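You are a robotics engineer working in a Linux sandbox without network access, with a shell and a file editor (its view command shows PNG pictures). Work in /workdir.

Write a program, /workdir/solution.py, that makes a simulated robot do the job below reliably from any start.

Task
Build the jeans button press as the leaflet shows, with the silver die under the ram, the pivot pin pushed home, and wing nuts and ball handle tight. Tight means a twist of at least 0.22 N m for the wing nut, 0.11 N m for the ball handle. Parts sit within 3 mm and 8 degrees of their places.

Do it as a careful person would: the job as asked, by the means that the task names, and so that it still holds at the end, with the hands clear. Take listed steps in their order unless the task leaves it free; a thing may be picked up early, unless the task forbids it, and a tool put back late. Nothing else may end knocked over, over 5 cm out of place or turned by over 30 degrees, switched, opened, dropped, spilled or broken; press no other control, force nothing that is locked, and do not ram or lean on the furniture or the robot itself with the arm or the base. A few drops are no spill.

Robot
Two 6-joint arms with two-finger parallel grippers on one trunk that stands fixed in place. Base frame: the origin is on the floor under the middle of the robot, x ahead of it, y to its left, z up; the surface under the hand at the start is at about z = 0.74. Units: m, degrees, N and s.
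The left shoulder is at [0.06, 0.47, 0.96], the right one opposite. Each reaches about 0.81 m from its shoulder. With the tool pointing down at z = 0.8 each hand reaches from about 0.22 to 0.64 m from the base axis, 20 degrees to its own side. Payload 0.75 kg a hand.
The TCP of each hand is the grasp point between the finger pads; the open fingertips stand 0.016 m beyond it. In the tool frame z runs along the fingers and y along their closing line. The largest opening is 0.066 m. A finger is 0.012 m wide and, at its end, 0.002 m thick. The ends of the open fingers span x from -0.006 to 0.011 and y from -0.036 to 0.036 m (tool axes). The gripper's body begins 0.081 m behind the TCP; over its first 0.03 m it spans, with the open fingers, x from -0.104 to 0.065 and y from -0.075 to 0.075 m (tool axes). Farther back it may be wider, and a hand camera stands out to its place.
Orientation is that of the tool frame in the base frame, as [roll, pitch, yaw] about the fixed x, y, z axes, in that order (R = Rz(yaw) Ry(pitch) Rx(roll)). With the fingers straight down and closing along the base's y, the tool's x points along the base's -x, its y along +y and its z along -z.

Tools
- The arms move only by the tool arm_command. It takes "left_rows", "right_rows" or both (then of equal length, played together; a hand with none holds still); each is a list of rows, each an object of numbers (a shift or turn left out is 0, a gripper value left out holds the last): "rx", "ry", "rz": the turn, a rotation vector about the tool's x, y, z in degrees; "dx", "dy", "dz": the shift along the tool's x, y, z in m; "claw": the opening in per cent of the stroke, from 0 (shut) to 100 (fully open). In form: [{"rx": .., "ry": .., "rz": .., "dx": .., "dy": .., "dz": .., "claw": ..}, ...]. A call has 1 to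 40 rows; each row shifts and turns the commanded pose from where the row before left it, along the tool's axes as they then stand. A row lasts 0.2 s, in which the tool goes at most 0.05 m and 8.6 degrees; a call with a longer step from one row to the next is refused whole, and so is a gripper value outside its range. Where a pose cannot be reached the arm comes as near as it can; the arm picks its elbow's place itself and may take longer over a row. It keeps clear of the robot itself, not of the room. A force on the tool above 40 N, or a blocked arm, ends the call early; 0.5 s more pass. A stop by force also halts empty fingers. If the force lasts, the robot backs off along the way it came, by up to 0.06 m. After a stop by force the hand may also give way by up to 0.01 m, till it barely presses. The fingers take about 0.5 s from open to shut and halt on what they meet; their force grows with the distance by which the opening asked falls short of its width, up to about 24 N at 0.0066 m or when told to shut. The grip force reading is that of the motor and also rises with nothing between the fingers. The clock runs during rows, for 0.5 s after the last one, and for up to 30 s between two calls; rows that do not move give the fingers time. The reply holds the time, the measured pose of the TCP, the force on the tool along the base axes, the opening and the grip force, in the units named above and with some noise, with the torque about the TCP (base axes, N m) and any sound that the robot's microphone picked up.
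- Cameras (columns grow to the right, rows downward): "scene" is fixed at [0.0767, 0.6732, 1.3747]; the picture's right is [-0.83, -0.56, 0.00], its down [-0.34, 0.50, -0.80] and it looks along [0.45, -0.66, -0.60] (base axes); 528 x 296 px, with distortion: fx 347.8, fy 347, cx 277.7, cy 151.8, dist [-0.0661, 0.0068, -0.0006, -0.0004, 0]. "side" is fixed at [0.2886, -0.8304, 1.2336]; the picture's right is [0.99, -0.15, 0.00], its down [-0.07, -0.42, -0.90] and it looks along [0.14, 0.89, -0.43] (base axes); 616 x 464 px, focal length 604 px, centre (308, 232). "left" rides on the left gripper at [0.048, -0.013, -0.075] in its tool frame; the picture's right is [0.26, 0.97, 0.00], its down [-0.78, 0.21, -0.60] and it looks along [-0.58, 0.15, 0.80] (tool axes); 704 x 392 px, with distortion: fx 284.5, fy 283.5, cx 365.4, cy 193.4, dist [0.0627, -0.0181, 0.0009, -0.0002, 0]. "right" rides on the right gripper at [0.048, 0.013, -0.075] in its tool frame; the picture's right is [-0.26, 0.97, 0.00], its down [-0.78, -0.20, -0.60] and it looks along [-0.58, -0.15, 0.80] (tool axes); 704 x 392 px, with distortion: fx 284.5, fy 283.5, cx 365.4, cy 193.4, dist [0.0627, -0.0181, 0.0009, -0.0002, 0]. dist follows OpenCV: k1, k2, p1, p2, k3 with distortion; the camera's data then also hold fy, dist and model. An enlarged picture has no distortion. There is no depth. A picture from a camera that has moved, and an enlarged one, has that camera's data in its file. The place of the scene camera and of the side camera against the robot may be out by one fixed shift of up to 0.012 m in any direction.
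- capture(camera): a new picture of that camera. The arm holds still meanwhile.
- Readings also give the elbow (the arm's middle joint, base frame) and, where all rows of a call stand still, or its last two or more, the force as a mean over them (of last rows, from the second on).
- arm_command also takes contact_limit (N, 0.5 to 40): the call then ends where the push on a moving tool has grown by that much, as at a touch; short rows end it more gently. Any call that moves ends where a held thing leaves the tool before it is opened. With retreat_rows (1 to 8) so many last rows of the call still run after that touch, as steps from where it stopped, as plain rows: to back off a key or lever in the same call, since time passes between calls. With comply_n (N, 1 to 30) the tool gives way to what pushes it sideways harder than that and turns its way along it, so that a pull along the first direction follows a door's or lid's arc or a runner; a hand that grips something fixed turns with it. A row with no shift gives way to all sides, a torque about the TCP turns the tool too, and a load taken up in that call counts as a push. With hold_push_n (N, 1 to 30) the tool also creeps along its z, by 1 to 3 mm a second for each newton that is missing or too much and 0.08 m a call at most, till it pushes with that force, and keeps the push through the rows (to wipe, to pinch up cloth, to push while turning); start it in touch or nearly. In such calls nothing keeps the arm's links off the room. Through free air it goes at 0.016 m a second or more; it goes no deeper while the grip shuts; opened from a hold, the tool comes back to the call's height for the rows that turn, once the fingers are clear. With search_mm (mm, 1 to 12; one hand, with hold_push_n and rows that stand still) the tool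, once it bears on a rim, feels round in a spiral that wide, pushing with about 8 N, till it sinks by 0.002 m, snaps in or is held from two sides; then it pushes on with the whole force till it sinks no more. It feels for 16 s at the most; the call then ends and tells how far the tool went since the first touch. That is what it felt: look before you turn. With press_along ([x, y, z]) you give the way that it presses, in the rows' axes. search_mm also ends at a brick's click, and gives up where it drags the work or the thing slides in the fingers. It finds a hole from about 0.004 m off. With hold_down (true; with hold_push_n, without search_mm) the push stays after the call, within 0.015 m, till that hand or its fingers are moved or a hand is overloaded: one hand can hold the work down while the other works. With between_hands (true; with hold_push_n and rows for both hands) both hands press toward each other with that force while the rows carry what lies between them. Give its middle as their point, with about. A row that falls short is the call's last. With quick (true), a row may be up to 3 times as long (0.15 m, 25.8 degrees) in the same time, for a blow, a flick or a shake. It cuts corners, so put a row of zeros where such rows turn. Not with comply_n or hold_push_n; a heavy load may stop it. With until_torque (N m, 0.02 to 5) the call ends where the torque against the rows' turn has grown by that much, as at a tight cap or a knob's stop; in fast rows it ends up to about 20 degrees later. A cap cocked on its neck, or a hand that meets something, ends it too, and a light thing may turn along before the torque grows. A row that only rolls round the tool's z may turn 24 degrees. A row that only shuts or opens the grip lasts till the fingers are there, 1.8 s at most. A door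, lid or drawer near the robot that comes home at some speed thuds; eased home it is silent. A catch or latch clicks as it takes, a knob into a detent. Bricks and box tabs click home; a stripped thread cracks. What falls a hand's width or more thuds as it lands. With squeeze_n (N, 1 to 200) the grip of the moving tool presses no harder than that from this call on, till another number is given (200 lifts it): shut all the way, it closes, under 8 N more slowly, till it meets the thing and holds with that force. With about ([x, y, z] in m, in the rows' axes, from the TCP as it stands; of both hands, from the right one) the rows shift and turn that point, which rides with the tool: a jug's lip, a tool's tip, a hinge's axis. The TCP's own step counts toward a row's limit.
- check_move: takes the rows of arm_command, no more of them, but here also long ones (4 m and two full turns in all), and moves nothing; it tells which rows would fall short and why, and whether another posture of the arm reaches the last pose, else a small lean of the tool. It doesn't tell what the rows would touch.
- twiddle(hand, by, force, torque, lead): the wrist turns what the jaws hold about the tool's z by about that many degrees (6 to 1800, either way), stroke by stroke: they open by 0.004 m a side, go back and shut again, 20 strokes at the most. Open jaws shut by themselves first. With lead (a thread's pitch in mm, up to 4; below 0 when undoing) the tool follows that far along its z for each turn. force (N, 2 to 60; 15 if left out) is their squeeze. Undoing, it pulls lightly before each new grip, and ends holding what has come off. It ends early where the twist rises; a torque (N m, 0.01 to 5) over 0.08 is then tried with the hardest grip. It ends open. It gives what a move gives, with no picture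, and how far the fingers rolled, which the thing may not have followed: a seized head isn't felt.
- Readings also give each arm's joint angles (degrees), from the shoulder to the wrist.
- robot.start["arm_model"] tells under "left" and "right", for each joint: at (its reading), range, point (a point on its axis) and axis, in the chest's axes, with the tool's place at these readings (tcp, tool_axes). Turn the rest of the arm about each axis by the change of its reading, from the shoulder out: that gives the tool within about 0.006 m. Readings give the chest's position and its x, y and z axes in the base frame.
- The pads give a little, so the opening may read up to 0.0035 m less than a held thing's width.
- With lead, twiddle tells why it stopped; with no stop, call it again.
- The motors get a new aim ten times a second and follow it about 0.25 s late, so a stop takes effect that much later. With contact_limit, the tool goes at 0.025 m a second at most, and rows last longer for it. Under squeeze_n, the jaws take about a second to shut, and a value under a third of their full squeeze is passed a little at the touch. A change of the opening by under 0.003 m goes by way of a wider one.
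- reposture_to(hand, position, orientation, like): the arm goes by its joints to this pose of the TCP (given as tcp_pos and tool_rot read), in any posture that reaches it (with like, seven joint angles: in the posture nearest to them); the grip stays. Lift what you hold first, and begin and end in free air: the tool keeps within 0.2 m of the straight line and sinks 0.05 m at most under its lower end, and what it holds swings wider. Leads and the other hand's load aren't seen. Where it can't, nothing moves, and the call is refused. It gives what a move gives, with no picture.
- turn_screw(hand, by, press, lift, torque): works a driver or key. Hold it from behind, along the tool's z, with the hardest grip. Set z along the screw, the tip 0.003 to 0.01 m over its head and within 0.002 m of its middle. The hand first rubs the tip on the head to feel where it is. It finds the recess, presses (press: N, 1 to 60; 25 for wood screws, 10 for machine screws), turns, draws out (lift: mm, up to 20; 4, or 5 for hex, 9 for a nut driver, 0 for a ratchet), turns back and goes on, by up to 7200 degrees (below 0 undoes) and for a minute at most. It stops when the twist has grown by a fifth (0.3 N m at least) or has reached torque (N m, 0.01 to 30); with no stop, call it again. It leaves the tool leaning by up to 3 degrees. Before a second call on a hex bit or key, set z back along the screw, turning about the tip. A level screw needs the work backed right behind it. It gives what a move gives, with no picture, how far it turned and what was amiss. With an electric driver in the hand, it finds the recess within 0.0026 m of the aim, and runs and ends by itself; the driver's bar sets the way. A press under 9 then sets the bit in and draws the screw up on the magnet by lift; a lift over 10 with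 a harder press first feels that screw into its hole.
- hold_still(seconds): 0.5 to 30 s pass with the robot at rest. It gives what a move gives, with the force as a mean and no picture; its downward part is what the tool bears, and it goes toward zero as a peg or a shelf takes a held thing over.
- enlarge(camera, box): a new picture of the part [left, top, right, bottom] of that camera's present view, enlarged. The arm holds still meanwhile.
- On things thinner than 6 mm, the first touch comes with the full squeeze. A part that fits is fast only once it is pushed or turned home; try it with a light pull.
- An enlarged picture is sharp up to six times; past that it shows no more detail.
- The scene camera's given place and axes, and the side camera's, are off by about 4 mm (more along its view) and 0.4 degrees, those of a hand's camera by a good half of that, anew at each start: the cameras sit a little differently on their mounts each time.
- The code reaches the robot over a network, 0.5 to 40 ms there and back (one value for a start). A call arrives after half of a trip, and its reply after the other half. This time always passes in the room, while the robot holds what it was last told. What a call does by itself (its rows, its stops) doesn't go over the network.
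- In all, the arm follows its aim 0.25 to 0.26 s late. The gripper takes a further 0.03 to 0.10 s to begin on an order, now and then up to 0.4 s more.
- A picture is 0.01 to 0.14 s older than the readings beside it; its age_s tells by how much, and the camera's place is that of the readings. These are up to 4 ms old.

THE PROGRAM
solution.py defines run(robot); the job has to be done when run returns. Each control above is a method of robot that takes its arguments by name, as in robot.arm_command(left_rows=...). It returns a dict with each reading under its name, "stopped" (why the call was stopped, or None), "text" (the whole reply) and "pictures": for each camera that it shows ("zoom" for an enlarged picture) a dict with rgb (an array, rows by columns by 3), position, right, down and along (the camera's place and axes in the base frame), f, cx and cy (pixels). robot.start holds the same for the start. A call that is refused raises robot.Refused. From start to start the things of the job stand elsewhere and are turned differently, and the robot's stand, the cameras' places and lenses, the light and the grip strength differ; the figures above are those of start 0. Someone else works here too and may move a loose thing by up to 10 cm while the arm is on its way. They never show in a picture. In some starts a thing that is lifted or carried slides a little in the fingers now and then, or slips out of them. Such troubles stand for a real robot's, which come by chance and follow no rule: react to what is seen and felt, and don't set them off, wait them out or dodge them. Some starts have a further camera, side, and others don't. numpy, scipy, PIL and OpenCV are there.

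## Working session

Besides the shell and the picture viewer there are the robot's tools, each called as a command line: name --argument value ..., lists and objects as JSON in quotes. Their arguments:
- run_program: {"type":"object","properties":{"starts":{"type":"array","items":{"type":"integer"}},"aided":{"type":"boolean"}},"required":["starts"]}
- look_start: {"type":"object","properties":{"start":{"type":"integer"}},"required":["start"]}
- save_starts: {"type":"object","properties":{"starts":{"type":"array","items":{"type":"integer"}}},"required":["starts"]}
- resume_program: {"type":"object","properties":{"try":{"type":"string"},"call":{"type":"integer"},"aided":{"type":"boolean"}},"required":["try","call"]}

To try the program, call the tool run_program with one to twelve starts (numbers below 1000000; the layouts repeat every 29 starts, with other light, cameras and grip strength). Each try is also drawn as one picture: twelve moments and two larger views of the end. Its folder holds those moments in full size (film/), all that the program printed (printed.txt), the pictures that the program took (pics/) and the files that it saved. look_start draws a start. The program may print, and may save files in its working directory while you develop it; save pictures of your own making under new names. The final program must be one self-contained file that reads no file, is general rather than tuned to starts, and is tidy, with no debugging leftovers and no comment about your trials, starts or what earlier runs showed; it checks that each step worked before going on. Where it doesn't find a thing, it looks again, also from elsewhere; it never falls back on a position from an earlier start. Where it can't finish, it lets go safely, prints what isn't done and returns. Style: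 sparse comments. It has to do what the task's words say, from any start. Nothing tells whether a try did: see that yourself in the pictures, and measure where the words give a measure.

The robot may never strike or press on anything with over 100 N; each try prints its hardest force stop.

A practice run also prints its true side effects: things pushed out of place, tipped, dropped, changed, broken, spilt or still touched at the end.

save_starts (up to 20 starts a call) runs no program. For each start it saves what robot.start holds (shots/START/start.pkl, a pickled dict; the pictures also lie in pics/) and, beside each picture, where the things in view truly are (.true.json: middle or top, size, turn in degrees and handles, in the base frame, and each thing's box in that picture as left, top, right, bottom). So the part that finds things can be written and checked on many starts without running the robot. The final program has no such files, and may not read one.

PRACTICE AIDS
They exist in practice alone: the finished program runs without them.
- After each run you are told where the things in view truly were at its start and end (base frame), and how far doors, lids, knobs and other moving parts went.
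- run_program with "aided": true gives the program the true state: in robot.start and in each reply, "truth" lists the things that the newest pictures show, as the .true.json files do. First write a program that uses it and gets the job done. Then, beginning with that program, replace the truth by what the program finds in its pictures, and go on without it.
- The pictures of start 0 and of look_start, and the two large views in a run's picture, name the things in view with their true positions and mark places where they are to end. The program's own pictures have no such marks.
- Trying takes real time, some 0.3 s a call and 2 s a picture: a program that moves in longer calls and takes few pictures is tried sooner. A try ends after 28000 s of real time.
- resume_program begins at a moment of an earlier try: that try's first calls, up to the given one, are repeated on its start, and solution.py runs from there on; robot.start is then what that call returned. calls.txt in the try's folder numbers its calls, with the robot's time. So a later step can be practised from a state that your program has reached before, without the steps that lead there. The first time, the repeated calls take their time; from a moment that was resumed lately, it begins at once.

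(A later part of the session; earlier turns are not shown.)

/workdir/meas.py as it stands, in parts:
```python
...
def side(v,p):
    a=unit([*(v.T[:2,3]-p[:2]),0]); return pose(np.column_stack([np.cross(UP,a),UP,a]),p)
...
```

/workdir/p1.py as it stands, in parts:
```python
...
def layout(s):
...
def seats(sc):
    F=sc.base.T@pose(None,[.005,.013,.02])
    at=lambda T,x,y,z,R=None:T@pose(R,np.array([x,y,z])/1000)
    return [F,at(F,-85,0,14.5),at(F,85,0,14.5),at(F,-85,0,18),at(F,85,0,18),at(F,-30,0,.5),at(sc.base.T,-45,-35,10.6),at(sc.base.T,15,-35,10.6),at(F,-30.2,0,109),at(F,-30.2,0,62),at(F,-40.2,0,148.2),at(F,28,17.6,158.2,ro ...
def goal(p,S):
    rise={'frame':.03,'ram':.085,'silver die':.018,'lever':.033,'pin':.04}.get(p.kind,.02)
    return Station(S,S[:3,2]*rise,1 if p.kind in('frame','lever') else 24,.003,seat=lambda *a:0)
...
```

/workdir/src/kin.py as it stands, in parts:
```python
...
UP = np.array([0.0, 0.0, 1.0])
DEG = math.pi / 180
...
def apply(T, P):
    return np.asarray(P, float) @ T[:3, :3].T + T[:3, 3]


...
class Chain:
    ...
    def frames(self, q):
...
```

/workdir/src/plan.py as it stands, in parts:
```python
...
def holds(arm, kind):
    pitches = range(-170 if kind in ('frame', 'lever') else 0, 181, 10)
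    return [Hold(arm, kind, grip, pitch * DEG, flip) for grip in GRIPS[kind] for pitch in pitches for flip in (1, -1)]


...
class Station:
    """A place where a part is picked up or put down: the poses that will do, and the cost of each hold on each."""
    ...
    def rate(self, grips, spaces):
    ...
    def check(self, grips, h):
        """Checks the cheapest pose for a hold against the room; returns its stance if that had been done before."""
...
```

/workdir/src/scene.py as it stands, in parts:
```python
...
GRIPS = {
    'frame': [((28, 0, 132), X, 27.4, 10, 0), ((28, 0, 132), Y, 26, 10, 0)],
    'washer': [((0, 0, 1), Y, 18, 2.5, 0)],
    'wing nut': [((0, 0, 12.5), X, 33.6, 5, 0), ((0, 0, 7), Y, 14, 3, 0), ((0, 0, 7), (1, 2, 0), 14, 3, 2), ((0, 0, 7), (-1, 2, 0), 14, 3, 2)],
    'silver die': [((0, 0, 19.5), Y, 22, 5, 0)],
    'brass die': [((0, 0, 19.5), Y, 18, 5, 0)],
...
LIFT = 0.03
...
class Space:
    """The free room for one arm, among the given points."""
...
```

```bash
cd /workdir && cat src/job.py src/devlog.py exp/aided.py exp/e13.py exp/e16.py mk.sh
```

```text
PARK = (0.24, 0.52, 1.05)


class Seat:
    """Where a part belongs on its target (mm), how deep it goes past the rim, and how far off it still finds its way in."""

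    def __init__(self, kind, target, place, depth, capture, short=0.0, lead=(0, 0, 0), R=None):
        self.kind, self.target, self.local = kind, target, at(np.eye(4), *place, R)
        self.depth, self.capture, self.short, self.lead = depth / 1000, capture / 1000, short / 1000, np.divide(lead, 1000)
        self.twist = {'frame': 0.35, 'lever': 0.8}.get(kind, 180) * DEG
        self.part = None

    @property
    def P(self):
        return self.target.T @ self.local

    @property
    def way(self):
        return -self.P[:3, 2]

    def station(self, judge=lambda stance, space: 0.0):
        spins = 1 if SPINS.get(self.kind) == 1 else 24
        return Station(shifted(self.P, -self.way * self.short), -self.way * (self.depth - self.short + 0.012), spins, 0.003, seat=judge)


class Builder:
    def __init__(self, robot):
        self.robot = robot
        self.arms = [Arm(robot, side) for side in ('left', 'right')]
        self.scene = scene = Scene()
        base, frame, lever = scene.base, scene.frame, scene.parts[10]
        self.seats = (
            [Seat('frame', base, (5, 13, 20), 19, 1.3)]
            + [Seat('washer', base, (x, 13, 29.9), 9.1, 1.6, 4.5) for x in (-80, 90)]
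            + [Seat('wing nut', base, (x, 13, 31.9), 7.1, 1.4, 5) for x in (-80, 90)]
            + [Seat('silver die', frame, (-30, 0, 0.5), 9.4, 1.2), Seat('brass die', base, (-45, -35, 10.6), 9.4, 1.2),
               Seat('black die', base, (15, -35, 10.6), 9.4, 1.2), Seat('spring', frame, (-30.2, 0, 109), 6, 1.8),
               Seat('ram', frame, (-30.2, 0, 60.3), 74, 1.8), Seat('lever', frame, (-40.2, 0, 148.2), 21.8, 0.9, lead=(68, 0, 0)),
               Seat('pin', frame, (28, 17.6, 158.2), 31, 1.4, R=rot([math.pi / 2, 0, 0])), Seat('ball', lever, (-72, 0, 7.7), 8.3, 1.4, 6)])

    def space(self, arm, *but):
        return Space(self.scene, arm, self.scene.points(*but))

    def go(self, arm, q):
        part, G = arm.held or (None, None)
        space = self.space(arm, part)
        if not arm.in_step:
            arm.resync()
        path = space.route(arm.q, q, arm.width, part and (part.shape, G))
        if path is None:
            stash(noway=(arm.side, arm.q, q, arm.width, part and (part.kind, G)), errors=arm.errors, parts=[(p.kind, p.T) for p in self.scene.things(part)])
            raise Setback('no free way')
        note('go', arm.side, len(path), np.degrees(q))
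        arm.parked = False
        arm.drive(path, pace=0.025 if part else 0.04, corners=True)
        if np.abs(arm.q - q).max() > 4 * DEG:
            note('  MISS', (arm.tool[:3, 3] - arm.fk(q)[:3, 3]) * 1e3, np.degrees(arm.q - q))
            if np.linalg.norm(arm.tool[:3, 3] - arm.fk(q)[:3, 3]) > 0.01:
                arm.resync(q)

    def parking(self, arm):
        return arm.ik(pose(tool_axes(0.3 * arm.sign, 0), np.multiply(PARK, (1, arm.sign, 1))))

    def use(self, arm):
        for other in self.arms:
            if other is not arm and not other.parked:
                self.go(other, self.parking(other))
                other.parked = True

    def blockers(self, part, eye):
        found, ray = [], part.centre - eye
        for other in self.scene.things(part):
            share = np.clip((other.centre - eye) @ ray / (ray @ ray), 0, 1)
            if np.linalg.norm(other.centre - eye - share * ray) < other.shape.radius + part.shape.radius:
                found.append((other.shape, other.T, -0.0002))
        return found

    def refit(self, part, views, prior, reach=0.004, **options):
        views = [view for view in views if view]
        T, share, count = fit_shape(views, part.shape, part.T, prior, reach, self.blockers(part, views[0].T[:3, 3]), **options)
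        pivot = options.get('pivot', part.shape.middle)
        note('  fit', part.kind, (apply(T, pivot) - apply(part.T, pivot)) * 1e3, np.degrees(rotvec(T[:3, :3] @ part.T[:3, :3].T)), share, count)
        stash(kind=part.kind, T0=part.T, T=T, views=[(v.T, v.n) for v in views])
        return T, share, count

    def widest(self, arm, poses, least, *but):
        """The widest useful opening that is free at these poses."""
        space = self.space(arm, *but)
        need = min([0.004] + [space.gap(T, least) - 0.0003 for T in poses])
        for opening in np.minimum(least + np.array([0.014, 0.009, 0.004]), STROKE):
            if min(space.gap(T, opening) for T in poses) > need:
                return opening
        return least

    def pick(self, part, stance):
        hold, arm = stance.hold, stance.hold.arm
        self.use(arm)
        self.go(arm, stance.q_entry)
        opening = self.widest(arm, [between(stance.T, stance.entry, k / 2) for k in range(3)], stance.opening, part)
        arm.jaws(opening)
        offset = inv(part.T) @ stance.P
        view = arm.zoom(apply(part.T, part.shape.corners))
        part.T, share, count = self.refit(part, [view], leeway((3, 3, 0.4), (0.3, 0.3, 8)))
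        if share < 0.45:
            raise Setback('the %s is not where it was' % part.kind)
        if part.kind not in SPINS:
            part.T = matched(part.T, stance.P @ inv(offset))
        P = part.T @ offset
        T = P @ inv(hold.G)
        self.reach(arm, T, hold.entry)
        arm.jaws(0)
        note('  width', arm.width * 1e3, 'of', hold.width * 1e3, 'off', apply(inv(T), arm.tool[:3, 3]) * 1e3)
        if not hold.width - 0.005 < arm.width < hold.width + 0.003:
            raise Setback('missed the ' + part.kind)
        lying = part.T if part.kind == 'lever' else matched(part.T, P)
        slip = apply(inv(arm.tool) @ lying, hold.centre) - apply(hold.G, hold.centre)
        arm.held, arm.hold = (part, shifted(hold.G, slip * (1, 0, 1))), hold
        arm.slide(shifted(arm.tool, stance.rise), pace=0.008)

    def reach(self, arm, T, entry):
        """Brings the open fingers round a part."""
        for back, pace in ((entry - 0.014, 0.012), (0.014, 0.008), (0.002, 0.005)):
            arm.slide(shifted(T, -T[:3, 2] * back), pace=pace)
            note('   reach', apply(inv(shifted(T, -T[:3, 2] * back)), arm.tool[:3, 3]) * 1e3)
            if back > 0.01 and not arm.settle(shifted(T, -T[:3, 2] * back), 0.0035):
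                raise Setback('something is in the way')
        arm.settle(T)

    def gauge(self, arm, hold, around=0.005):
        """Measures how the part sits in the fingers."""
        part, G = arm.held
        view = arm.zoom(apply(arm.tool @ G, part.shape.corners), around)
        part.T = view.tool @ G
        prior = leeway((1.5, 0.3, 1.5), (1.5, 4, 1.5), view.tool[:3, :3])
        part.T, share, count = self.refit(part, [view], prior, 0.003, pivot=hold.centre)
        arm.held = part, inv(view.tool) @ part.T
        return view

    def aim(self, arm, target, point):
        """Measures where the target lies as this arm sees it."""
        whole, near, pivot = arm.look(), arm.zoom([point], 0.03), apply(inv(target.T), point)
        target.T = self.refit(target, [whole], leeway((3, 3, 0.7), (0.2, 0.2, 2)), 0.007, count=400, pivot=pivot)[0]
        target.T, share, count = self.refit(target, [whole, near], leeway((1, 1, 0.7), (0.2, 0.2, 1)), 0.0015, count=500, pivot=pivot)

    def hover(self, arm, seat, P):
        """Holds the part just before the rim, true to its seat."""
        way, G = seat.way, arm.held[1]
        T = shifted(P @ inv(G), -way * seat.depth)
        for _ in range(3):
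            if (T[:3, 3] - arm.tool[:3, 3]) @ way < 0.008:
                arm.slide(shifted(arm.tool, way * ((T[:3, 3] - arm.tool[:3, 3]) @ way - 0.012)), pace=0.006)
        arm.slide(shifted(T, -way * 0.006), pace=0.004)
        for _ in range(7):
            now = arm.tool @ G
            turn = rotvec((P if seat.twist < 1 else matched(P, now))[:3, :3] @ now[:3, :3].T)
            miss = apply(shifted(P, -way * (seat.depth + 0.004)), seat.lead) - apply(now, seat.lead)
            note('   hover', miss * 1e3, np.degrees(turn))
            if abs(turn @ way) < seat.twist and np.linalg.norm(turn) < 1 * DEG:
                break
            arm.nudge(0.8 * (miss - way * (miss @ way)) + way * np.clip(miss @ way / 2, -0.001, 0.001), apply(G, seat.lead), way, turn=0.8 * turn)

    def feed(self, arm, seat, P, sure=0.0025):
        """Feeds the held part in past the rim, trying nearby places till it goes in; returns the place that worked."""
        way = seat.way
        side = np.linalg.svd([way])[2][1:]
        rim = apply(P, seat.lead) - way * seat.depth
        spots = np.stack(np.meshgrid(*[np.arange(-12, 13) * 0.0003] * 2), -1).reshape(-1, 2)
        near = np.exp(-(np.linalg.norm(spots[:, None] - spots, axis=2) / seat.capture) ** 4)
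        chance = (1 + np.sum(spots ** 2, 1) / 0.001 ** 2) ** -2.5
        for attempt in range(8):
            offset = spots[np.argmax(near @ chance)] @ side
            self.hover(arm, seat, shifted(P, offset))
            point = apply(arm.held[1], seat.lead)
            owed, trace = 0.0, []
            for _ in range(16):
                miss = rim + offset - apply(arm.tool, point)
                gap, aside = miss @ way, side @ miss @ side
                trace.append('(%.1f %.1f %.1f)' % (*(side @ miss * 1e3), gap * 1e3))
                if gap < -sure or (owed > 0.0028 and gap < 0.003):
                    break
                step = 0.0013 if np.linalg.norm(aside) < 0.5 * seat.capture or gap < -0.001 else np.clip(gap - 0.0015, 0.0003, 0.001)
                before = apply(arm.tool, point)
                due = arm.nudge(aside * 0.8 + way * step, point, way, gap > 0.002)
                owed = max(0.0, owed + (due - apply(arm.tool, point) + before) @ way)
            note('  feed', side @ offset * 1e3, ' '.join(trace), 'owed', owed * 1e3, 'turn', np.degrees(rotvec(P[:3, :3] @ (arm.tool @ arm.held[1])[:3, :3].T)))
            if gap < -sure:
                return shifted(P, offset - aside / 2)
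            chance *= 1 - 0.85 * np.exp(-(np.linalg.norm(spots - side @ (offset - aside), axis=1) / seat.capture) ** 4)
        raise Setback('the %s does not go in' % seat.kind)

    def press(self, arm, P, way, lead=(0, 0, 0), beyond=0.0015, force=0.003):
        """Moves the held part on toward P till it is there or stuck; returns how far it is short."""
        point, owed, trace = apply(arm.held[1], lead), 0.0, []
        for _ in range(40):
            before = apply(arm.tool, point)
            miss = apply(P, lead) - before
            gap = miss @ way
            trace.append('%.1f/%.1f' % (gap * 1e3, np.linalg.norm(miss - way * gap) * 1e3))
            if gap < 0.0005 - beyond or owed > force:
                break
            due = arm.nudge(0.5 * (miss - way * gap) + way * np.clip(0.6 * gap, 0.0015, 0.006), point, way, False)
            owed = max(0.0, owed + (due - apply(arm.tool, point) + before) @ way)
        note('  press', ' '.join(trace), 'owed', owed * 1e3)
        return gap

    def release(self, arm, opening):
        part, G = arm.held
        T = arm.tool
        part.T, arm.held = T @ G, None
        arm.jaws(opening)
        note('  let go', (arm.tool[:3, 3] - T[:3, 3]) * 1e3)
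        arm.slide(shifted(T, -T[:3, 2] * arm.hold.entry), pace=0.012)

    def put_down(self, part, stance):
        hold, arm = stance.hold, stance.hold.arm
        self.go(arm, stance.q_lifted)
        self.gauge(arm, hold)
        G = arm.held[1]
        P = stance.P if part.kind in SPINS else matched(stance.P, arm.tool @ G)
        arm.slide(shifted(P @ inv(G), UP * 0.004), pace=0.006)
        self.press(arm, P, -UP, hold.centre, 0.001, 0.002)
        self.release(arm, stance.opening)
        part.T = P
        part.T = self.refit(part, [arm.zoom(apply(P, part.shape.corners))], leeway((3, 3, 0.4), (0.3, 0.3, 8)))[0]

    def fetch(self, part, seat, judge=lambda stance, space: 0.0):
        """Brings the part to just before its seat; returns the stance there and the pose to go to."""
        for _ in range(5):
            pick, put, last = plan_transfer(self.scene, self.arms, part, seat.station(judge))
            self.pick(part, pick)
            if last:
                break
            self.put_down(part, put)
        arm = put.hold.arm
        self.go(arm, put.q_lifted)
        self.gauge(arm, put.hold)
        self.aim(arm, seat.target, apply(seat.P, seat.lead) - seat.way * seat.depth)
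        return put, seat.P if SPINS.get(part.kind) == 1 else matched(seat.P, part.T)

    def insert(self, part, seat):
        put, P = self.fetch(part, seat)
        arm = put.hold.arm
        P = self.feed(arm, seat, P)
        self.press(arm, shifted(P, -seat.way * seat.short), seat.way, seat.lead, 0 if seat.short else 0.0015)
        self.release(arm, put.opening)
        part.T = matched(seat.P, P) if part.kind not in SPINS else seat.P
        part.T, share, count = self.refit(part, [arm.zoom(apply(part.T, part.shape.corners), 0.01)], leeway(1, 1), 0.003)
        tell(part.kind)


import pickle as _pk, time as _tm, traceback as _tb
_LOG = []


def note(*a):
    _LOG.append(f'[{ROBOT.n}] ' + ' '.join(np.array2string(x, precision=1, suppress_small=True, max_line_width=200) if isinstance(x, np.ndarray) else f'{x:.3g}' if isinstance(x, float) else str(x) for x in a))


_STASH = []


def stash(**k):
    _STASH.append(dict(k, n=ROBOT.n))


_seen0 = Arm._seen
def _seen1(self, picture):
    v = _seen0(self, picture); v.n = ROBOT.n
    return v
Arm._seen = _seen1

NAMES = {'press base': 'base', 'press frame': 'frame', 'button die': 'silver die', 'rivet die': 'brass die', 'eyelet die': 'black die', 'return spring': 'spring', 'press ram': 'ram', 'press lever': 'lever', 'pivot pin': 'pin', 'ball handle': 'ball', 'washer': 'washer', 'wing nut': 'wing nut'}


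def tell(*kinds):
    """true places relative to the base, in the frame's axes (mm)"""
    b = ROBOT.known.get('press base')
    if not b: return
    for t in ROBOT.truth or []:
        if NAMES.get(t['name']) in kinds:
            d = (np.array(t['centre']) - b['centre']) * 1e3
            d = rot_z(-np.radians(b['yaw'])) @ d - (5, 13, 1)
            note('   TRUE', NAMES[t['name']], d, 'yaw', t['yaw'] - b['yaw'], 'tilt', t.get('tilt'), '| base', np.array(b['centre']) * 1e3, b['yaw'])


def checkpoint(b, name):
    S = dict(n=ROBOT.n, arms=[{k: v for k, v in a.__dict__.items() if k not in ('robot', 'chain', 'held', 'hold')} for a in b.arms],
             held=[a.held and (b.scene.parts.index(a.held[0]), a.held[1], (a.hold.kind, a.hold.grip, a.hold.pitch, a.hold.flip)) for a in b.arms],
             parts=[{k: v for k, v in p.__dict__.items() if k != 'shape'} for p in [b.scene.board, b.scene.holders, b.scene.base] + b.scene.parts],
             start=ROBOT.start0, known=ROBOT.known)
    _pk.dump(S, open(f'state_{name}.pkl', 'wb')); note('checkpoint', name)


def restore(robot, path):
    S = _pk.load(open(path, 'rb')); now = robot.start
    robot.start = robot.start0 = S['start']; robot.known = S['known']; robot.n = S['n']
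    b = Builder(robot)
    for a, d, h in zip(b.arms, S['arms'], S['held']):
        a.__dict__.update(d); a.held = h and (b.scene.parts[h[0]], h[1]); a.hold = h and Hold(a, *h[2])
    for p, d in zip([b.scene.board, b.scene.holders, b.scene.base] + b.scene.parts, S['parts']): p.__dict__.update(d)
    return b


class Logged:
    def __init__(self, robot):
        self._r = robot; self.start = self.start0 = robot.start; self.Refused = robot.Refused; self.log = []; self.n = 0
        self.log.append((0, 'start', {}, self._slim(robot.start))); self.truth = robot.start.get('truth'); self.clock = 0
        self.known = {t['name']: t for t in self.truth or []}; self.all = list(self.truth or []); self.last = None
    def _slim(self, r):
        o = {k: v for k, v in r.items() if k != 'pictures'}
        o['pictures'] = {k: {a: b for a, b in p.items() if a != 'rgb'} for k, p in r.get('pictures', {}).items()}
        return o
    def __getattr__(self, name):
        f = getattr(self._r, name)
        def call(**kw):
            r = f(**kw)
            self.n += 1
            self.log.append((self.n, name, kw, self._slim(r)))
            if 'truth' in r and r.get('pictures'):
                self.truth = r['truth']; self.known.update({t['name']: t for t in self.truth}); self.all += self.truth
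            self.clock = r.get('clock', self.clock)
            if 'left_force' in r: self.last = r
            extra = [l for l in r['text'].split('\n') if l and not l.startswith(('clock', 'left_', 'right_', 'chest', 'left j', 'right j', 'truth'))] if 'clock' in r else []
            if extra or r.get('stopped'): note('   >>', name, r.get('stopped'), ' | '.join(extra)[:400])
            return r
        return call
    def save(self):
        _pk.dump(self.log, open('log.pkl', 'wb')); _pk.dump(_STASH, open('stash.pkl', 'wb')); open('notes.txt', 'w').write('\n'.join(_LOG) + '\n')


def run(robot):
    global ROBOT
    ROBOT = Logged(robot)
    try: main(ROBOT)
    except Exception: note(_tb.format_exc()); print(_tb.format_exc()[-600:])
    finally:
        note('cpu', _tm.process_time(), 'clock', ROBOT.clock); ROBOT.save()


def survey_pose(arm, x, y, spin):
    point = np.array([x, y, BOARD_Z])
    for slant, yaw, distance in itertools.product((12, 20, 28, 36, 44), (0, 15, 30), (0.31, 0.35, 0.39)):
        T = arm.facing(point, distance, -yaw * DEG * arm.sign, slant * DEG, spin * DEG * arm.sign)
        q = arm.ik(T, reach=0.58)
        if q is not None and T[2, 3] > 0.97:
            return q


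def setup(robot):
    b = Builder(robot); sc = b.scene
    for arm in b.arms:
        arm.resync()
        arm.drive([b.parking(arm)]); arm.parked = True
    c = np.array(robot.known['press base']['centre'])
    cw = np.array([round((c[0] + .013) / .02) * .02 - .013, round(c[1] / .02) * .02, BOARD_Z]); off = (cw - c) * (1, 1, 0)
    for arm in b.arms:
        views = []
        for x, y, spin in [(-.14, .22, 0), (.1, .2, 0), (.0, .0, 0), (-.14, 0, 0), (-.08, .05, 100), (-.03, .15, -110)]:
            q = survey_pose(arm, c[0] + x, c[1] + y * arm.sign, spin)
            if q is None: continue
            arm.drive([q], pace=0.045, rest=True)
            views += [arm.look(), arm.enlarged([176, 0, 528, 196])]
        arm.drive([b.parking(arm)], pace=0.045)
        for v in views: arm.sight(v)
        arm.gauge_lens(views); arm.calibrate()
        views = [arm.locate(v) for v in views[1::2]]
        best = max((fit_shape(views, SHAPES['base'], pose(rot_z(-np.pi / 2), cw + [i * .02, j * .02, 0]), leeway([5, 5, 3], [.1, .1, 3]), 0.003, count=150)[1], i, j) for i in (-1, 0, 1) for j in (-1, 0, 1))
        arm.errors[12:14] -= np.array(best[1:]) * .02
        note(arm.side, len(arm.sightings), best, np.degrees(arm.errors[:6]), arm.errors[9:] * 1e3)
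    sc.base.T = pose(rot_z(-np.pi / 2), cw); sc.board.T = sc.holders.T = pose(None, cw + (.003, 0, 0))
    seen = []
    for t in robot.all[::-1]:
        k = NAMES.get(t['name'])
        if not k or k == 'base' or any(u['name'] == t['name'] and np.linalg.norm(np.subtract(u['centre'], t['centre'])) < .01 for u in seen): continue
        seen.append(t)
        p = [p for p in sc.parts if p.kind == k and p.T is None][0]
        way = min(RESTS[k], key=lambda w: abs(max(np.abs(w)) - t['tilt'])) if k != 'pin' else (90, 0)
        p.T = sc.rest(k, way, np.radians(t['yaw']), t['centre'] + off)
        if k == 'washer': p.T[2, 3] += .008
    for a in (1, 3):
        if all(p.T is not None for p in sc.parts[a:a + 2]): sc.parts[a:a + 2] = sorted(sc.parts[a:a + 2], key=lambda p: -p.T[1, 3])
    note('missing', [p.kind for p in sc.parts if p.T is None])
    return b


def main(robot):
    b = setup(robot); sc = b.scene
    checkpoint(b, 'survey')
    y = round(robot.known['press base']['centre'][1], 2)
    order = [0, 1, 2] if y in (-0.12, 0.08) else [0, 1, 2] if y == -0.02 else [0, 5, 6, 7, 8, 9, 10]
    for k in order:
        note('=====', sc.parts[k].kind)
        b.insert(sc.parts[k], b.seats[k])
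        checkpoint(b, str(k))


def main(robot):
    b = Builder(robot); rng = np.random.default_rng(int(robot.start['left_tcp_pos'][0] * 1e4))
    for arm in b.arms: arm.resync(); arm.drive([b.parking(arm)])
    arm = b.arms[1]; point = np.array([.003, 0, .014])
    for k in range(8):
        while True:
            T = pose(tool_axes(rng.uniform(0, 1.5), rng.uniform(5, 60) * DEG, rng.choice([0, np.pi])), [rng.uniform(.4, .52), rng.uniform(-.25, 0), rng.uniform(.93, .96)])
            if strain(arm, T) < 2: break
        arm.drive([arm.ik(shifted(T, UP * .014))]); arm.slide(shifted(T, UP * .008), pace=.004)
        line = unit(arm.levers(point)[:3, 1]); trace = []
        for n in range(24):
            shift, turn = arm.miss(T, point)
            gap = -shift[2]; aside = shift - line * shift[2] / line[2]
            trace.append('%.1f/%.1f' % (np.linalg.norm(aside) * 1e3, gap * 1e3))
            if gap < -.002: break
            if np.linalg.norm(aside) > .0006 + .1 * max(gap - .004, 0) and gap > .0015:
                arm.nudge(aside + line * min(gap - .004, 0), turn, point, weights(.3, 1.2, line, 2.5)); trace[-1] += 'T'
            else: arm.step(np.eye(6)[1] * .0022 / np.linalg.norm(arm.levers(point)[:3, 1]))
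        note('tilt', round(math.degrees(math.acos(-T[2, 2]))), ' '.join(trace), 'turn', np.degrees(turn))
        T = shifted(T, rng.normal(0, .003, 3)); n0 = robot.n
        ok = arm.settle(T); note('   settle', ok, robot.n - n0, arm.miss(T, point)[0] * 1e3, np.degrees(arm.miss(T, point)[1]))
    note(np.degrees(arm.learnt))
#!/bin/sh
# mk.sh files... : dev build
cd /workdir; cat src/kin.py src/cam.py src/shapes.py src/fit.py src/arm.py src/scene.py src/plan.py $(ls src/find.py 2>/dev/null) src/job.py src/devlog.py "$@" > solution.py && python -c "compile(open('solution.py').read(),'s','exec')"
```

```bash
cd /workdir && cat tools.py ov.py lg.py p1.py p3.py lay.py; ls runs | tail -40
```

```text
import pickle,glob,json,sys,os
import numpy as np
from PIL import Image
def lib(*names,**consts):
    g=dict(consts)
    for n in names: exec(compile(open(n).read(),n,'exec'),g)
    g.update(consts)
    return g
def load_run(d):
    log=pickle.load(open(d+'/log.pkl','rb'))
    files=sorted([f for f in glob.glob(d+'/pics/*.png') if not os.path.basename(f).startswith('000')],key=lambda f:int(os.path.basename(f).split('_')[0]))
    out=[];k=0;last=log[0][3]
    for n,name,kw,r in log[1:]:
        if 'left_tcp_pos' in r: last=r
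        for cam,p in r['pictures'].items():
            p=dict(p); p['file']=files[k]; k+=1
            out.append(dict(n=n,cam=kw.get('camera',cam),zoom=cam=='zoom',pic=p,state=last))
    return log,out
def rgb(p):
    p=dict(p); p['rgb']=np.array(Image.open(p['file']).convert('RGB')); return p

class Fake:
    def __init__(self,start): self.start=start
def survey_views(g,d,upto=10**9):
    """arms and views of a run, with q of each picture"""
    log,out=load_run(d)
    start=dict(log[0][3]); start['pictures']={k:rgb(dict(p,file=f'{d}/pics/000_{k}.png')) for k,p in start['pictures'].items()}
    arms={s:g['Arm'](Fake(start),s) for s in ('left','right')}
    views=[]
    for o in out:
        if o['cam'] not in arms or o['n']>upto: continue
        a=arms[o['cam']]; a.take(o['state']); v=a._seen(rgb(o['pic'])); v.zoomed=o['zoom']; v.n=o['n']; views.append(v)
    truth={}
    for e in log:
        for t in e[3].get('truth',[]): truth.setdefault((t['name'],tuple(t['centre'])),t)
    return arms,views,list(truth.values()),start

def calibrated(g,s):
    c=pickle.load(open('tmp/cal9.pkl','rb'))[s]
    arms,views,truth,start=survey_views(g,f'runs/009_start{s}')
    for a in arms.values(): a.errors=c['errors'][a.side].copy(); a.calibrated=True
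    for v in views:
        v.T=v.arm.camera(v.q,v.told); v.blockers=[(v.fingers,v.arm.fk(v.q),0.0005)]
    seen=[]
    for t in truth:
        t=dict(t); t['centre']=np.array(t['centre'])+c['off']
        if not any(u['name']==t['name'] and np.linalg.norm(u['centre']-t['centre'])<.01 for u in seen): seen.append(t)
    return arms,views,seen,c['base'],start
"""ov.py run n[,n..] [scale]: overlays of the fits made on pictures n"""
from tools import *
import cv2
g=lib('src/kin.py','src/cam.py','src/shapes.py','src/fit.py'); globals().update(g)
tiles=[]
for spec in sys.argv[1:]:
    run,ns=spec.split(':'); d='runs/'+run
    log,out=load_run(d); S=pickle.load(open(d+'/stash.pkl','rb'))
    n0=min([s['n'] for s in S]) ; shift=int(open(d+'/notes.txt').read().split(']')[0][1:]) if log[1][0]>1 else 0
    for n in map(int,ns.split(',')):
        o=[o for o in out if o['n']==n][0]; v=View(rgb(o['pic'])); im=v.rgb.copy()
        fits={}
        for s in S:
            for T,m in s.get('views',[]):
                if m==n: fits[s['kind']]=(s,T)
        for s,T in fits.values():
            v.T=T
            for P,c in ((s['T0'],(0,120,255)),(s['T'],(255,0,0))):
                _,px,_=edge_points(v,SHAPES[s['kind']],P,[],500)
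                for p in px: cv2.circle(im,(int(p[0]*16),int(p[1]*16)),10,c,-1,cv2.LINE_AA,4)
        cv2.putText(im,f'{run} {n}',(5,14),0,.5,(255,255,0),1); tiles.append(cv2.resize(im,(704,392)))
while len(tiles)%2 and len(tiles)>1: tiles.append(tiles[0]*0)
Image.fromarray(np.vstack([np.hstack(tiles[i:i+2]) for i in range(0,len(tiles),2)])).save('tmp/ov.png')
import pickle,sys,numpy as np
log=pickle.load(open(f'runs/{sys.argv[1]}/log.pkl','rb')); side=sys.argv[2]; a,b=int(sys.argv[3]),int(sys.argv[4])
for n,name,kw,r in log[a:b+1]:
    if side+'_tcp_pos' in r:
        rows=kw.get(side+'_rows',[]); d=np.sum([[x.get(k,0) for k in('dx','dy','dz')] for x in rows],0)*1e3 if rows else 0
        print(n,name[:7],len(rows),np.round(d,1),np.round(np.array(r[side+'_tcp_pos'])*1e3,1),r[side+'_tool_rot'],'F',r[side+'_force'],'M',r[side+'_ft_torque'],'w',r[side+'_gripper_width'],r[side+'_joint angles'] if len(sys.argv)>5 else '')
from tools import *
import time
g=lib('src/kin.py','src/cam.py','src/shapes.py','src/fit.py','src/arm.py','src/scene.py','src/plan.py',note=lambda *a:None); globals().update(g)
NAMES={'press frame':'frame','button die':'silver die','rivet die':'brass die','eyelet die':'black die','return spring':'spring','press ram':'ram','press lever':'lever','pivot pin':'pin','ball handle':'ball','washer':'washer','wing nut':'wing nut'}
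def layout(s):
    start=pickle.load(open(f'shots/{s}/start.pkl','rb'))
    seen=[]
    for f in glob.glob(f'shots/{s}/**/*.true.json',recursive=True):
        d=json.load(open(f)); d=d if isinstance(d,list) else d.get('things',d)
        for t in d:
            if not any(u['name']==t['name'] and u['centre']==t['centre'] for u in seen): seen.append(t)
    sc=Scene(); b=[t for t in seen if t['name']=='press base'][0]['centre']
    sc.base.T=pose(rot_z(-np.pi/2),[b[0],b[1],BOARD_Z]); sc.board.T=sc.holders.T=pose(None,[b[0]+.003,b[1],BOARD_Z])
    for t in seen:
        k=NAMES.get(t['name'])
        if not k: continue
        p=[p for p in sc.parts if p.kind==k and p.T is None][0]
        way=min(RESTS[k],key=lambda w:abs(max(np.abs(w))-t['tilt'])) if k!='pin' else (90,0)
        p.T=sc.rest(k,way,np.radians(t['yaw']),t['centre'])
        if k=='washer': p.T[2,3]+=.008
    for k,p in enumerate(sc.parts[1:3]):
        if p.T is None: p.T=pose(None,[b[0]-.157,b[1]+.045+.05*k,.754])
    return sc,[Arm(Fake(start),x) for x in ('left','right')]
def seats(sc):
    F=sc.base.T@pose(None,[.005,.013,.02])
    at=lambda T,x,y,z,R=None:T@pose(R,np.array([x,y,z])/1000)
    return [F,at(F,-85,0,14.5),at(F,85,0,14.5),at(F,-85,0,18),at(F,85,0,18),at(F,-30,0,.5),at(sc.base.T,-45,-35,10.6),at(sc.base.T,15,-35,10.6),at(F,-30.2,0,109),at(F,-30.2,0,62),at(F,-40.2,0,148.2),at(F,28,17.6,158.2,rot([np.pi/2,0,0])),at(F,-112.2,0,163)]
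def goal(p,S):
    rise={'frame':.03,'ram':.085,'silver die':.018,'lever':.033,'pin':.04}.get(p.kind,.02)
    return Station(S,S[:3,2]*rise,1 if p.kind in('frame','lever') else 24,.003,seat=lambda *a:0)
def say(p,pick):
    h=pick.hold; sk=np.degrees(np.arccos(np.clip(pick.P[:3,2]@p.T[:3,2],-1,1))), np.degrees(angle_between(pick.P,p.T))
    return f'{h.arm.side[0]}{GRIPS[p.kind].index(h.grip)}:{round(h.pitch/DEG)}{"+" if h.flip>0 else "-"}'+(f'(sk{sk[0]:.0f},{sk[1]:.0f})' if p.kind=='lever' and sk[1]>1 else '')
if __name__=='__main__':
  for s in map(int,sys.argv[1:]):
    sc,arms=layout(s); t=time.time(); line=[]
    if s==7: sc.parts[2].T=shifted(sc.parts[1].T,(0,-.05,0))
    for a in (1,3):
        if all(p.T is not None for p in sc.parts[a:a+2]): sc.parts[a:a+2]=sorted(sc.parts[a:a+2],key=lambda p:-p.T[1,3])
    SS=seats(sc)
    for k,(p,S) in list(enumerate(zip(sc.parts,SS)))[1:]:
        if p.T is None: continue
        r=plan_transfer(sc,arms,p,goal(p,S),np.vstack([apply(T,o.shape.skin) for o,T in list(zip(sc.parts,SS))[:k]]))
        if r: line.append('STAGE '+p.kind[:5]+':'+say(p,r[0])); p.T=r[1].P
    for p,S in zip(sc.parts,SS):
        if p.T is None: line.append(p.kind+':?'); continue
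        txt=p.kind[:3]+':'
        for leg in range(4):
            try: pick,put,last=plan_transfer(sc,arms,p,goal(p,S))
            except Setback: txt+='NONE'; break
            txt+=say(p,pick)
            p.T=put.P
            if last: break
        if leg or 'NONE' in txt or 'sk' in txt: line.append(txt)
        p.T=S if p.kind not in('washer','wing nut') else shifted(S,[0,0,-.005])
    print(s,' '.join(line),round(time.time()-t,1),flush=True)
from p1 import *
for y0 in (-0.12,0.0,0.13):
  for x0 in (0.43,0.53):
    sc,arms=layout(0)
    sc.base.T=pose(rot_z(-np.pi/2),[x0,y0,BOARD_Z]); sc.board.T=sc.holders.T=pose(None,[x0+.003,y0,BOARD_Z])
    SS=seats(sc)
    for p in sc.parts: p.T=None
    sc.frame.T=SS[0]
    print('base',x0,y0)
    for name,S,kind in (('A',at(SS[0],-85,0,11.9),'wing nut'),('B',at(SS[0],85,0,11.9),'wing nut'),('ball',SS[12],'ball')):
        if kind=='ball':
            for k in (8,9,10,11): sc.parts[k].T=SS[k]
        for arm in arms:
            sp=Space(sc,arm,sc.points()); line=[]
            for pitch in (0,10,20,30,40,50,60):
              best=(0,)
              for flip in (1,-1):
                h=Hold(arm,kind,GRIPS[kind][0],pitch*DEG,flip)
                az=np.arange(0,360,10); ok=[];qs=[]
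                for a in az:
                    T=S@pose(rot_z(a*DEG))@inv(h.G); c=float(strain(arm,T)); qs.append(arm.solve(T)[0])
                    ok.append(c<3 and min(sp.gap(T,.044),sp.gap(T,h.width),sp.forearm(qs[-1]))>.003)
                for i in range(36):
                    n=0
                    while n<36 and ok[(i+n)%36] and (n==0 or np.abs(qs[(i+n)%36]-qs[(i+n-1)%36]).max()<.6): n+=1
                    best=max(best,((n-1)*10,flip))
              line.append(f'{pitch}:{best[0]}')
            print('  ',name,arm.side,' '.join(line))
import json,glob,pickle,sys
import numpy as np
for s in range(29):
    th={}
    fs=glob.glob(f'shots/{s}/pics/*.true.json')
    if not fs: continue
    for f in fs:
        for t in json.load(open(f))['things']:
            th[(t['name'],tuple(t['centre']))]=t
    st=pickle.load(open(f'shots/{s}/start.pkl','rb'))
    print('START',s,list(st['pictures']),st['left_tcp_pos'],st['right_tcp_pos'],st['chest position'], st['pictures']['scene']['position'])
    print('   ',' | '.join(f"{k[0].split()[0][:6] if k[0].split()[0]!='press' else k[0].split()[1]} {t['centre'][0]:.3f},{t['centre'][1]:.3f},{t['foot_top_z'][0]:.3f} y{t['yaw']:.0f}"+(f" t{t['tilt']}" if t['tilt'] else '') for k,t in sorted(th.items())))
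004_start29
004_start58
005_start1
006_start0
007_start0
008_start0
008_start13
008_start15
009_start12
009_start13
009_start15
009_start17
009_start19
009_start2
009_start3
009_start5
009_start6
009_start7
009_start8
009_start9
010_start0
010_start13
010_start2
011_start0
011_start2
012_start0
013_start0
014_start0
014_start2
015_start0
015_start13
015_start2
016_start0
016_start13
016_start2
016_start3
017_start13
018_start0
019_start0
019_start13
```

```bash
cd /workdir && for r in 015_start0 015_start13 015_start2 016_start0 016_start13 016_start2 016_start3; do echo == $r; grep -E "plan frame|fit frame|width" runs/$r/notes.txt | head -6; done; python lay.py | grep -oE "START [0-9]+|base [0-9.,-]+ |frame [0-9.,-]+ y[-0-9]+( t[0-9.]+)?" | paste - - -
```

```text
== 015_start0
[44] plan frame right ((28, 0, 132), (0, 1, 0)) 30 1 0.216 True
[46]   fit frame [ 0.4  0.5 -0.2] [-0.1  0.1 -0.5] 0.753 151
[53]   width 26.9 of 26 off [0.2 0.3 0.1]
[56]   fit frame [-0.5 -0.2  1.3] [-0.8  0.5 -0. ] 0.805 106
== 015_start13
[44] plan frame right ((28, 0, 132), (0, 1, 0)) 10 1 0.0934 True
[46]   fit frame [0.3 0.4 0.1] [-0.2 -0.6  0.2] 0.352 111
== 015_start2
[44] plan frame right ((28, 0, 132), (0, 1, 0)) 40 1 0.467 True
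[46]   fit frame [ 1.7 -1.   0.1] [-0.1 -0.1 -0.7] 0.712 153
[50]   width 26.7 of 26 off [ 0.8  0.  -0.4]
[54]   fit frame [-0.3  0.2  0.3] [ 2.4  0.2 -0.3] 0.734 116
[146]   fit frame [-1.  -0.9 -0.6] [ 0.2 -0.2  0.1] 0.688 163
[156]   width 20.7 of 22 off [ 0.7  0.6 -0.3]
== 016_start0
[44] plan frame right ((28, 0, 132), (0, 1, 0)) 30 1 0.216 True
[47]   fit frame [0.6 1.  0.1] [-0.1  0.1 -0.5] 0.792 153
[53]   width 26.8 of 26 off [ 0.7 -0.5  0. ]
[56]   fit frame [-0.4  0.2  0.5] [ 0.  -0.  -0.1] 0.762 107
[81]   fit frame [ 0.3 -0.7  0.5] [ 0.3 -0.   0.4] 0.688 135
[91]   width 16.7 of 18 off [1.  1.2 0.5]
== 016_start13
[44] plan frame right ((28, 0, 132), (0, 1, 0)) 10 1 0.0962 True
[47]   fit frame [ 0.1 -0.1  0.2] [ 0.1 -0.1  0.2] 0.722 117
[53]   width 26.7 of 26 off [ 0.   0.3 -0.3]
== 016_start2
[44] plan frame right ((28, 0, 132), (0, 1, 0)) 40 1 0.47 True
[47]   fit frame [ 2.3 -1.5  0.2] [-0.1  0.  -0.8] 0.7 149
[52]   width 26.7 of 26 off [0.4 0.2 0.5]
[56]   fit frame [-0.2 -1.1 -0.1] [-1.  -0.3 -0. ] 0.254 131
[95]   fit frame [-0.7  0.4  0.1] [-0.3 -0.3 -0.7] 0.329 166
[111]   width 20.9 of 22 off [ 0.6 -1.2 -0.7]
== 016_start3
[44] plan frame right ((28, 0, 132), (0, 1, 0)) 70 1 1.66 True
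[47]   fit frame [-2.7  1.4 -0.6] [-0.1 -0.4  0.5] 0.762 140
[59]   width 26.9 of 26 off [0.6 0.1 0.1]
[63]   fit frame [-0.2  2.4 -4.1] [ 3.5 -0.1 -0.1] 0.676 115
START 0	base 0.479,-0.020,0.746 	frame 0.456,-0.292,0.746 y91
START 1	base 0.529,-0.070,0.746 	frame 0.491,-0.358,0.746 y162
START 2	base 0.479,0.030,0.746 	frame 0.593,-0.290,0.746 y164
START 3	base 0.479,0.130,0.746 	frame 0.547,-0.111,0.746 y170
START 4	base 0.479,-0.120,0.746 	frame 0.580,-0.312,0.746 y-165
START 5	base 0.479,-0.120,0.746 	frame 0.537,-0.362,0.746 y-81
START 6	base 0.529,0.030,0.746 	frame 0.633,-0.218,0.746 y99
START 7	base 0.429,0.080,0.746 	frame 0.475,-0.242,0.746 y151
START 8	base 0.479,0.030,0.746 	frame 0.557,-0.351,0.740 y26 t3
START 9	base 0.529,-0.070,0.746 	frame 0.460,-0.392,0.746 y89
START 10	base 0.479,0.030,0.746 	frame 0.609,-0.122,0.746 y71
START 11	base 0.479,-0.120,0.746 	frame 0.449,-0.447,0.746 y-162
START 12	base 0.479,0.130,0.746 	frame 0.419,-0.250,0.740 y76 t2
START 13	base 0.479,-0.120,0.746 	frame 0.591,-0.372,0.746 y-92
START 14	base 0.479,0.030,0.746 	frame 0.591,-0.330,0.740 y125 t3
START 15	base 0.479,0.130,0.746 	frame 0.514,-0.255,0.740 y88 t2
START 16	base 0.479,-0.070,0.746 	frame 0.563,-0.431,0.740 y160 t5
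START 17	base 0.429,-0.120,0.746 	frame 0.416,-0.494,0.740 y-169 t5
START 18	base 0.529,-0.020,0.746 	frame 0.466,-0.410,0.740 y116 t2
START 19	base 0.529,-0.020,0.746 	frame 0.597,-0.316,0.746 y91
```

```bash
cd /workdir && cat > f1.py <<'EOF'
from p1 import *
def load(arm,q,cm):
    T,axes,points=arm.chain.frames(q); out=np.cross(axes[1],UP)
    e,w,t=(np.array([points[2],points[3],T[:3,3]])-points[0])@out
    return 4.7*e+5.5*(w-e)+1.3*(t-w)+np.degrees(9.8*.55*((cm-points[0])@out)/74),e,w,t
for s in range(20):
    sc,arms=layout(s); p=sc.frame; S=seats(sc)[0]
    pts=sc.points(p); sp={a:Space(sc,a,pts) for a in arms}
    grips=[h for a in arms for h in holds(a,'frame')]
    A=Station(p.T,UP*LIFT,1,.005).rate(grips,sp); B=goal(p,S).rate(grips,sp)
    rows=[]
    for k,h in enumerate(grips):
        if A.costs[k,0]<6:
            A.check(grips,k)
            if A.costs[k,0]<6:
                a=A.check(grips,k); la=load(h.arm,a.q,apply(p.T,[.009,0,.055]))
                cb=lb=dq=np.inf
                if B.costs[k,0]<6:
                    B.check(grips,k)
                    if B.costs[k,0]<6: b=B.check(grips,k); cb=B.costs[k,0]; lb=load(h.arm,b.q,apply(S,[.009,0,.055]))[0]; dq=np.degrees(b.q[1]-a.q[1])
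                rows.append((la[0],h.arm.side[0],'XY'[GRIPS['frame'].index(h.grip)],round(h.pitch/DEG),A.costs[k,0],cb,lb,dq))
    f=lambda r:'%.2f %s%s%d c%.1f/%.1f put%.2f dq%.0f'%r
    d=[r for r in rows if r[5]<6]
    print(s,'minload',f(min(rows)) if rows else None,'| direct minload',f(min(d)) if d else None,'| cheapest',f(min(d,key=lambda r:r[4]+r[5])) if d else None)
EOF
python f1.py; cat runs/017_start13/notes.txt | cut -c1-200 | head -40
```

```text
0 minload 3.26 rX-80 c1.3/inf putinf dqinf | direct minload 4.23 rY20 c0.0/1.0 put5.45 dq16 | cheapest 4.28 rY30 c0.1/0.1 put5.34 dq5
1 minload 3.16 rY80 c0.8/1.0 put5.09 dq22 | direct minload 3.16 rY80 c0.8/1.0 put5.09 dq22 | cheapest 4.22 rX30 c0.1/0.1 put5.36 dq6
2 minload 4.30 rY100 c0.8/1.4 put5.28 dq10 | direct minload 4.30 rY100 c0.8/1.4 put5.28 dq10 | cheapest 4.64 rY40 c0.2/0.3 put5.56 dq18
3 minload 4.81 rX-90 c2.6/inf putinf dqinf | direct minload 4.84 rY90 c0.9/2.4 put5.98 dq13 | cheapest 4.90 rY70 c0.6/1.4 put6.03 dq15
4 minload 4.00 rY100 c0.8/1.3 put4.41 dq7 | direct minload 4.00 rY100 c0.8/1.3 put4.41 dq7 | cheapest 4.89 rX10 c0.0/0.1 put4.92 dq-4
5 minload 3.66 rX100 c0.9/1.2 put4.29 dq3 | direct minload 3.66 rX100 c0.9/1.2 put4.29 dq3 | cheapest 4.55 rY10 c0.0/0.1 put4.95 dq4
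6 minload 5.04 rX-90 c1.4/inf putinf dqinf | direct minload None | cheapest None
7 minload 3.48 rX-100 c1.0/inf putinf dqinf | direct minload 3.76 rY80 c0.7/1.1 put5.32 dq9 | cheapest 4.01 rY40 c0.2/0.3 put5.60 dq21
8 minload 4.08 rY-90 c0.7/inf putinf dqinf | direct minload 5.00 rX30 c1.0/1.9 put5.70 dq1 | cheapest 5.00 rX30 c1.0/1.3 put5.69 dq-1
9 minload 2.96 rX-80 c1.6/inf putinf dqinf | direct minload 3.91 rY20 c0.0/1.6 put5.51 dq27 | cheapest 4.24 rX30 c0.1/0.1 put5.36 dq0
10 minload 5.48 rY-90 c1.0/inf putinf dqinf | direct minload None | cheapest None
11 minload 2.74 rY60 c3.9/0.6 put4.53 dq29 | direct minload 2.74 rY60 c3.9/0.6 put4.53 dq29 | cheapest 3.45 rX10 c0.0/0.1 put4.92 dq25
12 minload 3.30 rY-90 c0.9/inf putinf dqinf | direct minload None | cheapest None
13 minload 4.13 rX100 c0.8/1.2 put4.29 dq0 | direct minload 4.13 rX100 c0.8/1.2 put4.29 dq0 | cheapest 4.96 rY10 c0.0/0.1 put4.95 dq-5
14 minload 4.21 rX-100 c0.8/inf putinf dqinf | direct minload 4.67 rY100 c1.5/1.4 put5.28 dq-6 | cheapest 4.84 rY40 c0.2/0.3 put5.56 dq4
15 minload 3.92 rX-100 c0.8/inf putinf dqinf | direct minload None | cheapest None
16 minload 3.66 rY100 c0.9/1.3 put4.67 dq8 | direct minload 3.66 rY100 c0.9/1.3 put4.67 dq8 | cheapest 4.65 rX20 c0.0/0.1 put5.12 dq-2
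17 minload 2.55 rY50 c4.6/0.4 put4.21 dq28 | direct minload 2.55 rY50 c4.6/0.4 put4.21 dq28 | cheapest 3.06 rY10 c0.0/0.1 put4.59 dq27
18 minload 2.92 rX-80 c2.4/inf putinf dqinf | direct minload 3.40 rY100 c0.9/1.6 put5.35 dq11 | cheapest 3.54 rY50 c0.3/0.4 put5.52 dq23
19 minload 4.39 rX-100 c0.8/inf putinf dqinf | direct minload None | cheapest None
[45] rep q [ 3.5 39.7 53.2] lag [ 0.  -3.  -1.5  0.1  0.5 -0. ] tau [ 0.3  4.1  2.7 -0.3  0.4 -0. ] z 0.941
[46] step q [ 3.5 39.6 52.7] lag [ 0.  -3.9 -1.   0.5  0.  -0. ] tau [ 0.1  4.1  1.1 -0.3 -1.1 -0. ] z 0.943
[47] step q [ 3.6 39.6 52.6] lag [ 0.  -4.9 -0.9  0.4  0.  -0. ] tau [-0.8  5.1  2.3 -0.7 -0.6  0. ] z 0.944
[48] step q [ 3.5 39.5 52.4] lag [ 0.  -5.8 -0.7  0.4 -0.2  0. ] tau [ 0.   4.1  0.7 -0.3 -1.6 -0. ] z 0.946
[49] step q [ 3.5 39.4 52.1] lag [ 0.  -6.7 -0.4  0.4 -0.6 -0. ] tau [-0.5  4.9  1.5 -0.6 -1.3 -0. ] z 0.949
[50] step q [ 3.5 39.4 52. ] lag [ 0.  -7.7 -0.3  0.4 -0.5  0. ] tau [ 0.1  5.7  1.3 -0.3 -1.9 -0. ] z 0.949
[51]    >> arm_command stopped in row 3 (right hand): the arm was blocked; the commanded pose is now the measured one stops so far: 1 | stopped in row 3 (right hand): the arm was blocked; the commande
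[51] halt q [ 3.4 39.3 52.2] lag [ 0.1 -8.6 -0.5  0.6 -0.1  0.1] tau [-0.4  3.2  1.5 -0.4 -0.3  0. ] z 0.949
[52]    >> reposture_to stopped (right hand): the arm was blocked; the commanded pose is now the measured one stops so far: 2 | stopped (right hand): the arm was blocked; the commanded pose is now the
[52] rep q [ 3.4 39.3 52.4] lag [  0.1 -14.6  -0.7   0.5   4.2   0.1] tau [-0.   2.6  0.8 -0.3 -0.8 -0. ] z 0.951
[53]    >> arm_command None stops so far: 2
[53] still q [ 3.4 39.3 52.5] lag [  0.1 -14.6  -0.8   0.5   4.2   0.1] tau [ 0.3  2.9  1.5 -0.2 -0.3 -0. ] z 0.951
[54]    >> reposture_to None stops so far: 2
[54] rep down q [ 3.5 39.4 48.9] lag [ 0.1 -1.6 -1.2  0.5 -0.3  0.1] tau [ 0.6  4.4  3.7 -0.3  1.3 -0. ] z 0.966
[55]    >> arm_command None stops so far: 2
[55] still q [ 3.5 39.4 48.6] lag [ 0.1 -1.7 -0.9  0.5 -0.3  0.1] tau [ 0.2  4.6  3.8 -0.4  1.3  0. ] z 0.968
[56]    >> arm_command stopped in row 4 (right hand): the arm was blocked; the commanded pose is now the measured one stops so far: 3 | stopped in row 4 (right hand): the arm was blocked; the commande
[56] halt q [ 3.5 39.3 49.1] lag [  0.  -13.6  -1.4   0.8   0.4  -0. ] tau [-0.1  2.3  0.9 -0.3 -0.4  0. ] z 0.965
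[56] fast q [ 3.5 39.3 49.1] lag [  0.  -13.6  -1.4   0.8   0.4  -0. ] tau [-0.1  2.3  0.9 -0.3 -0.4  0. ] z 0.965
[56] cpu 0.543 clock 97.8
```

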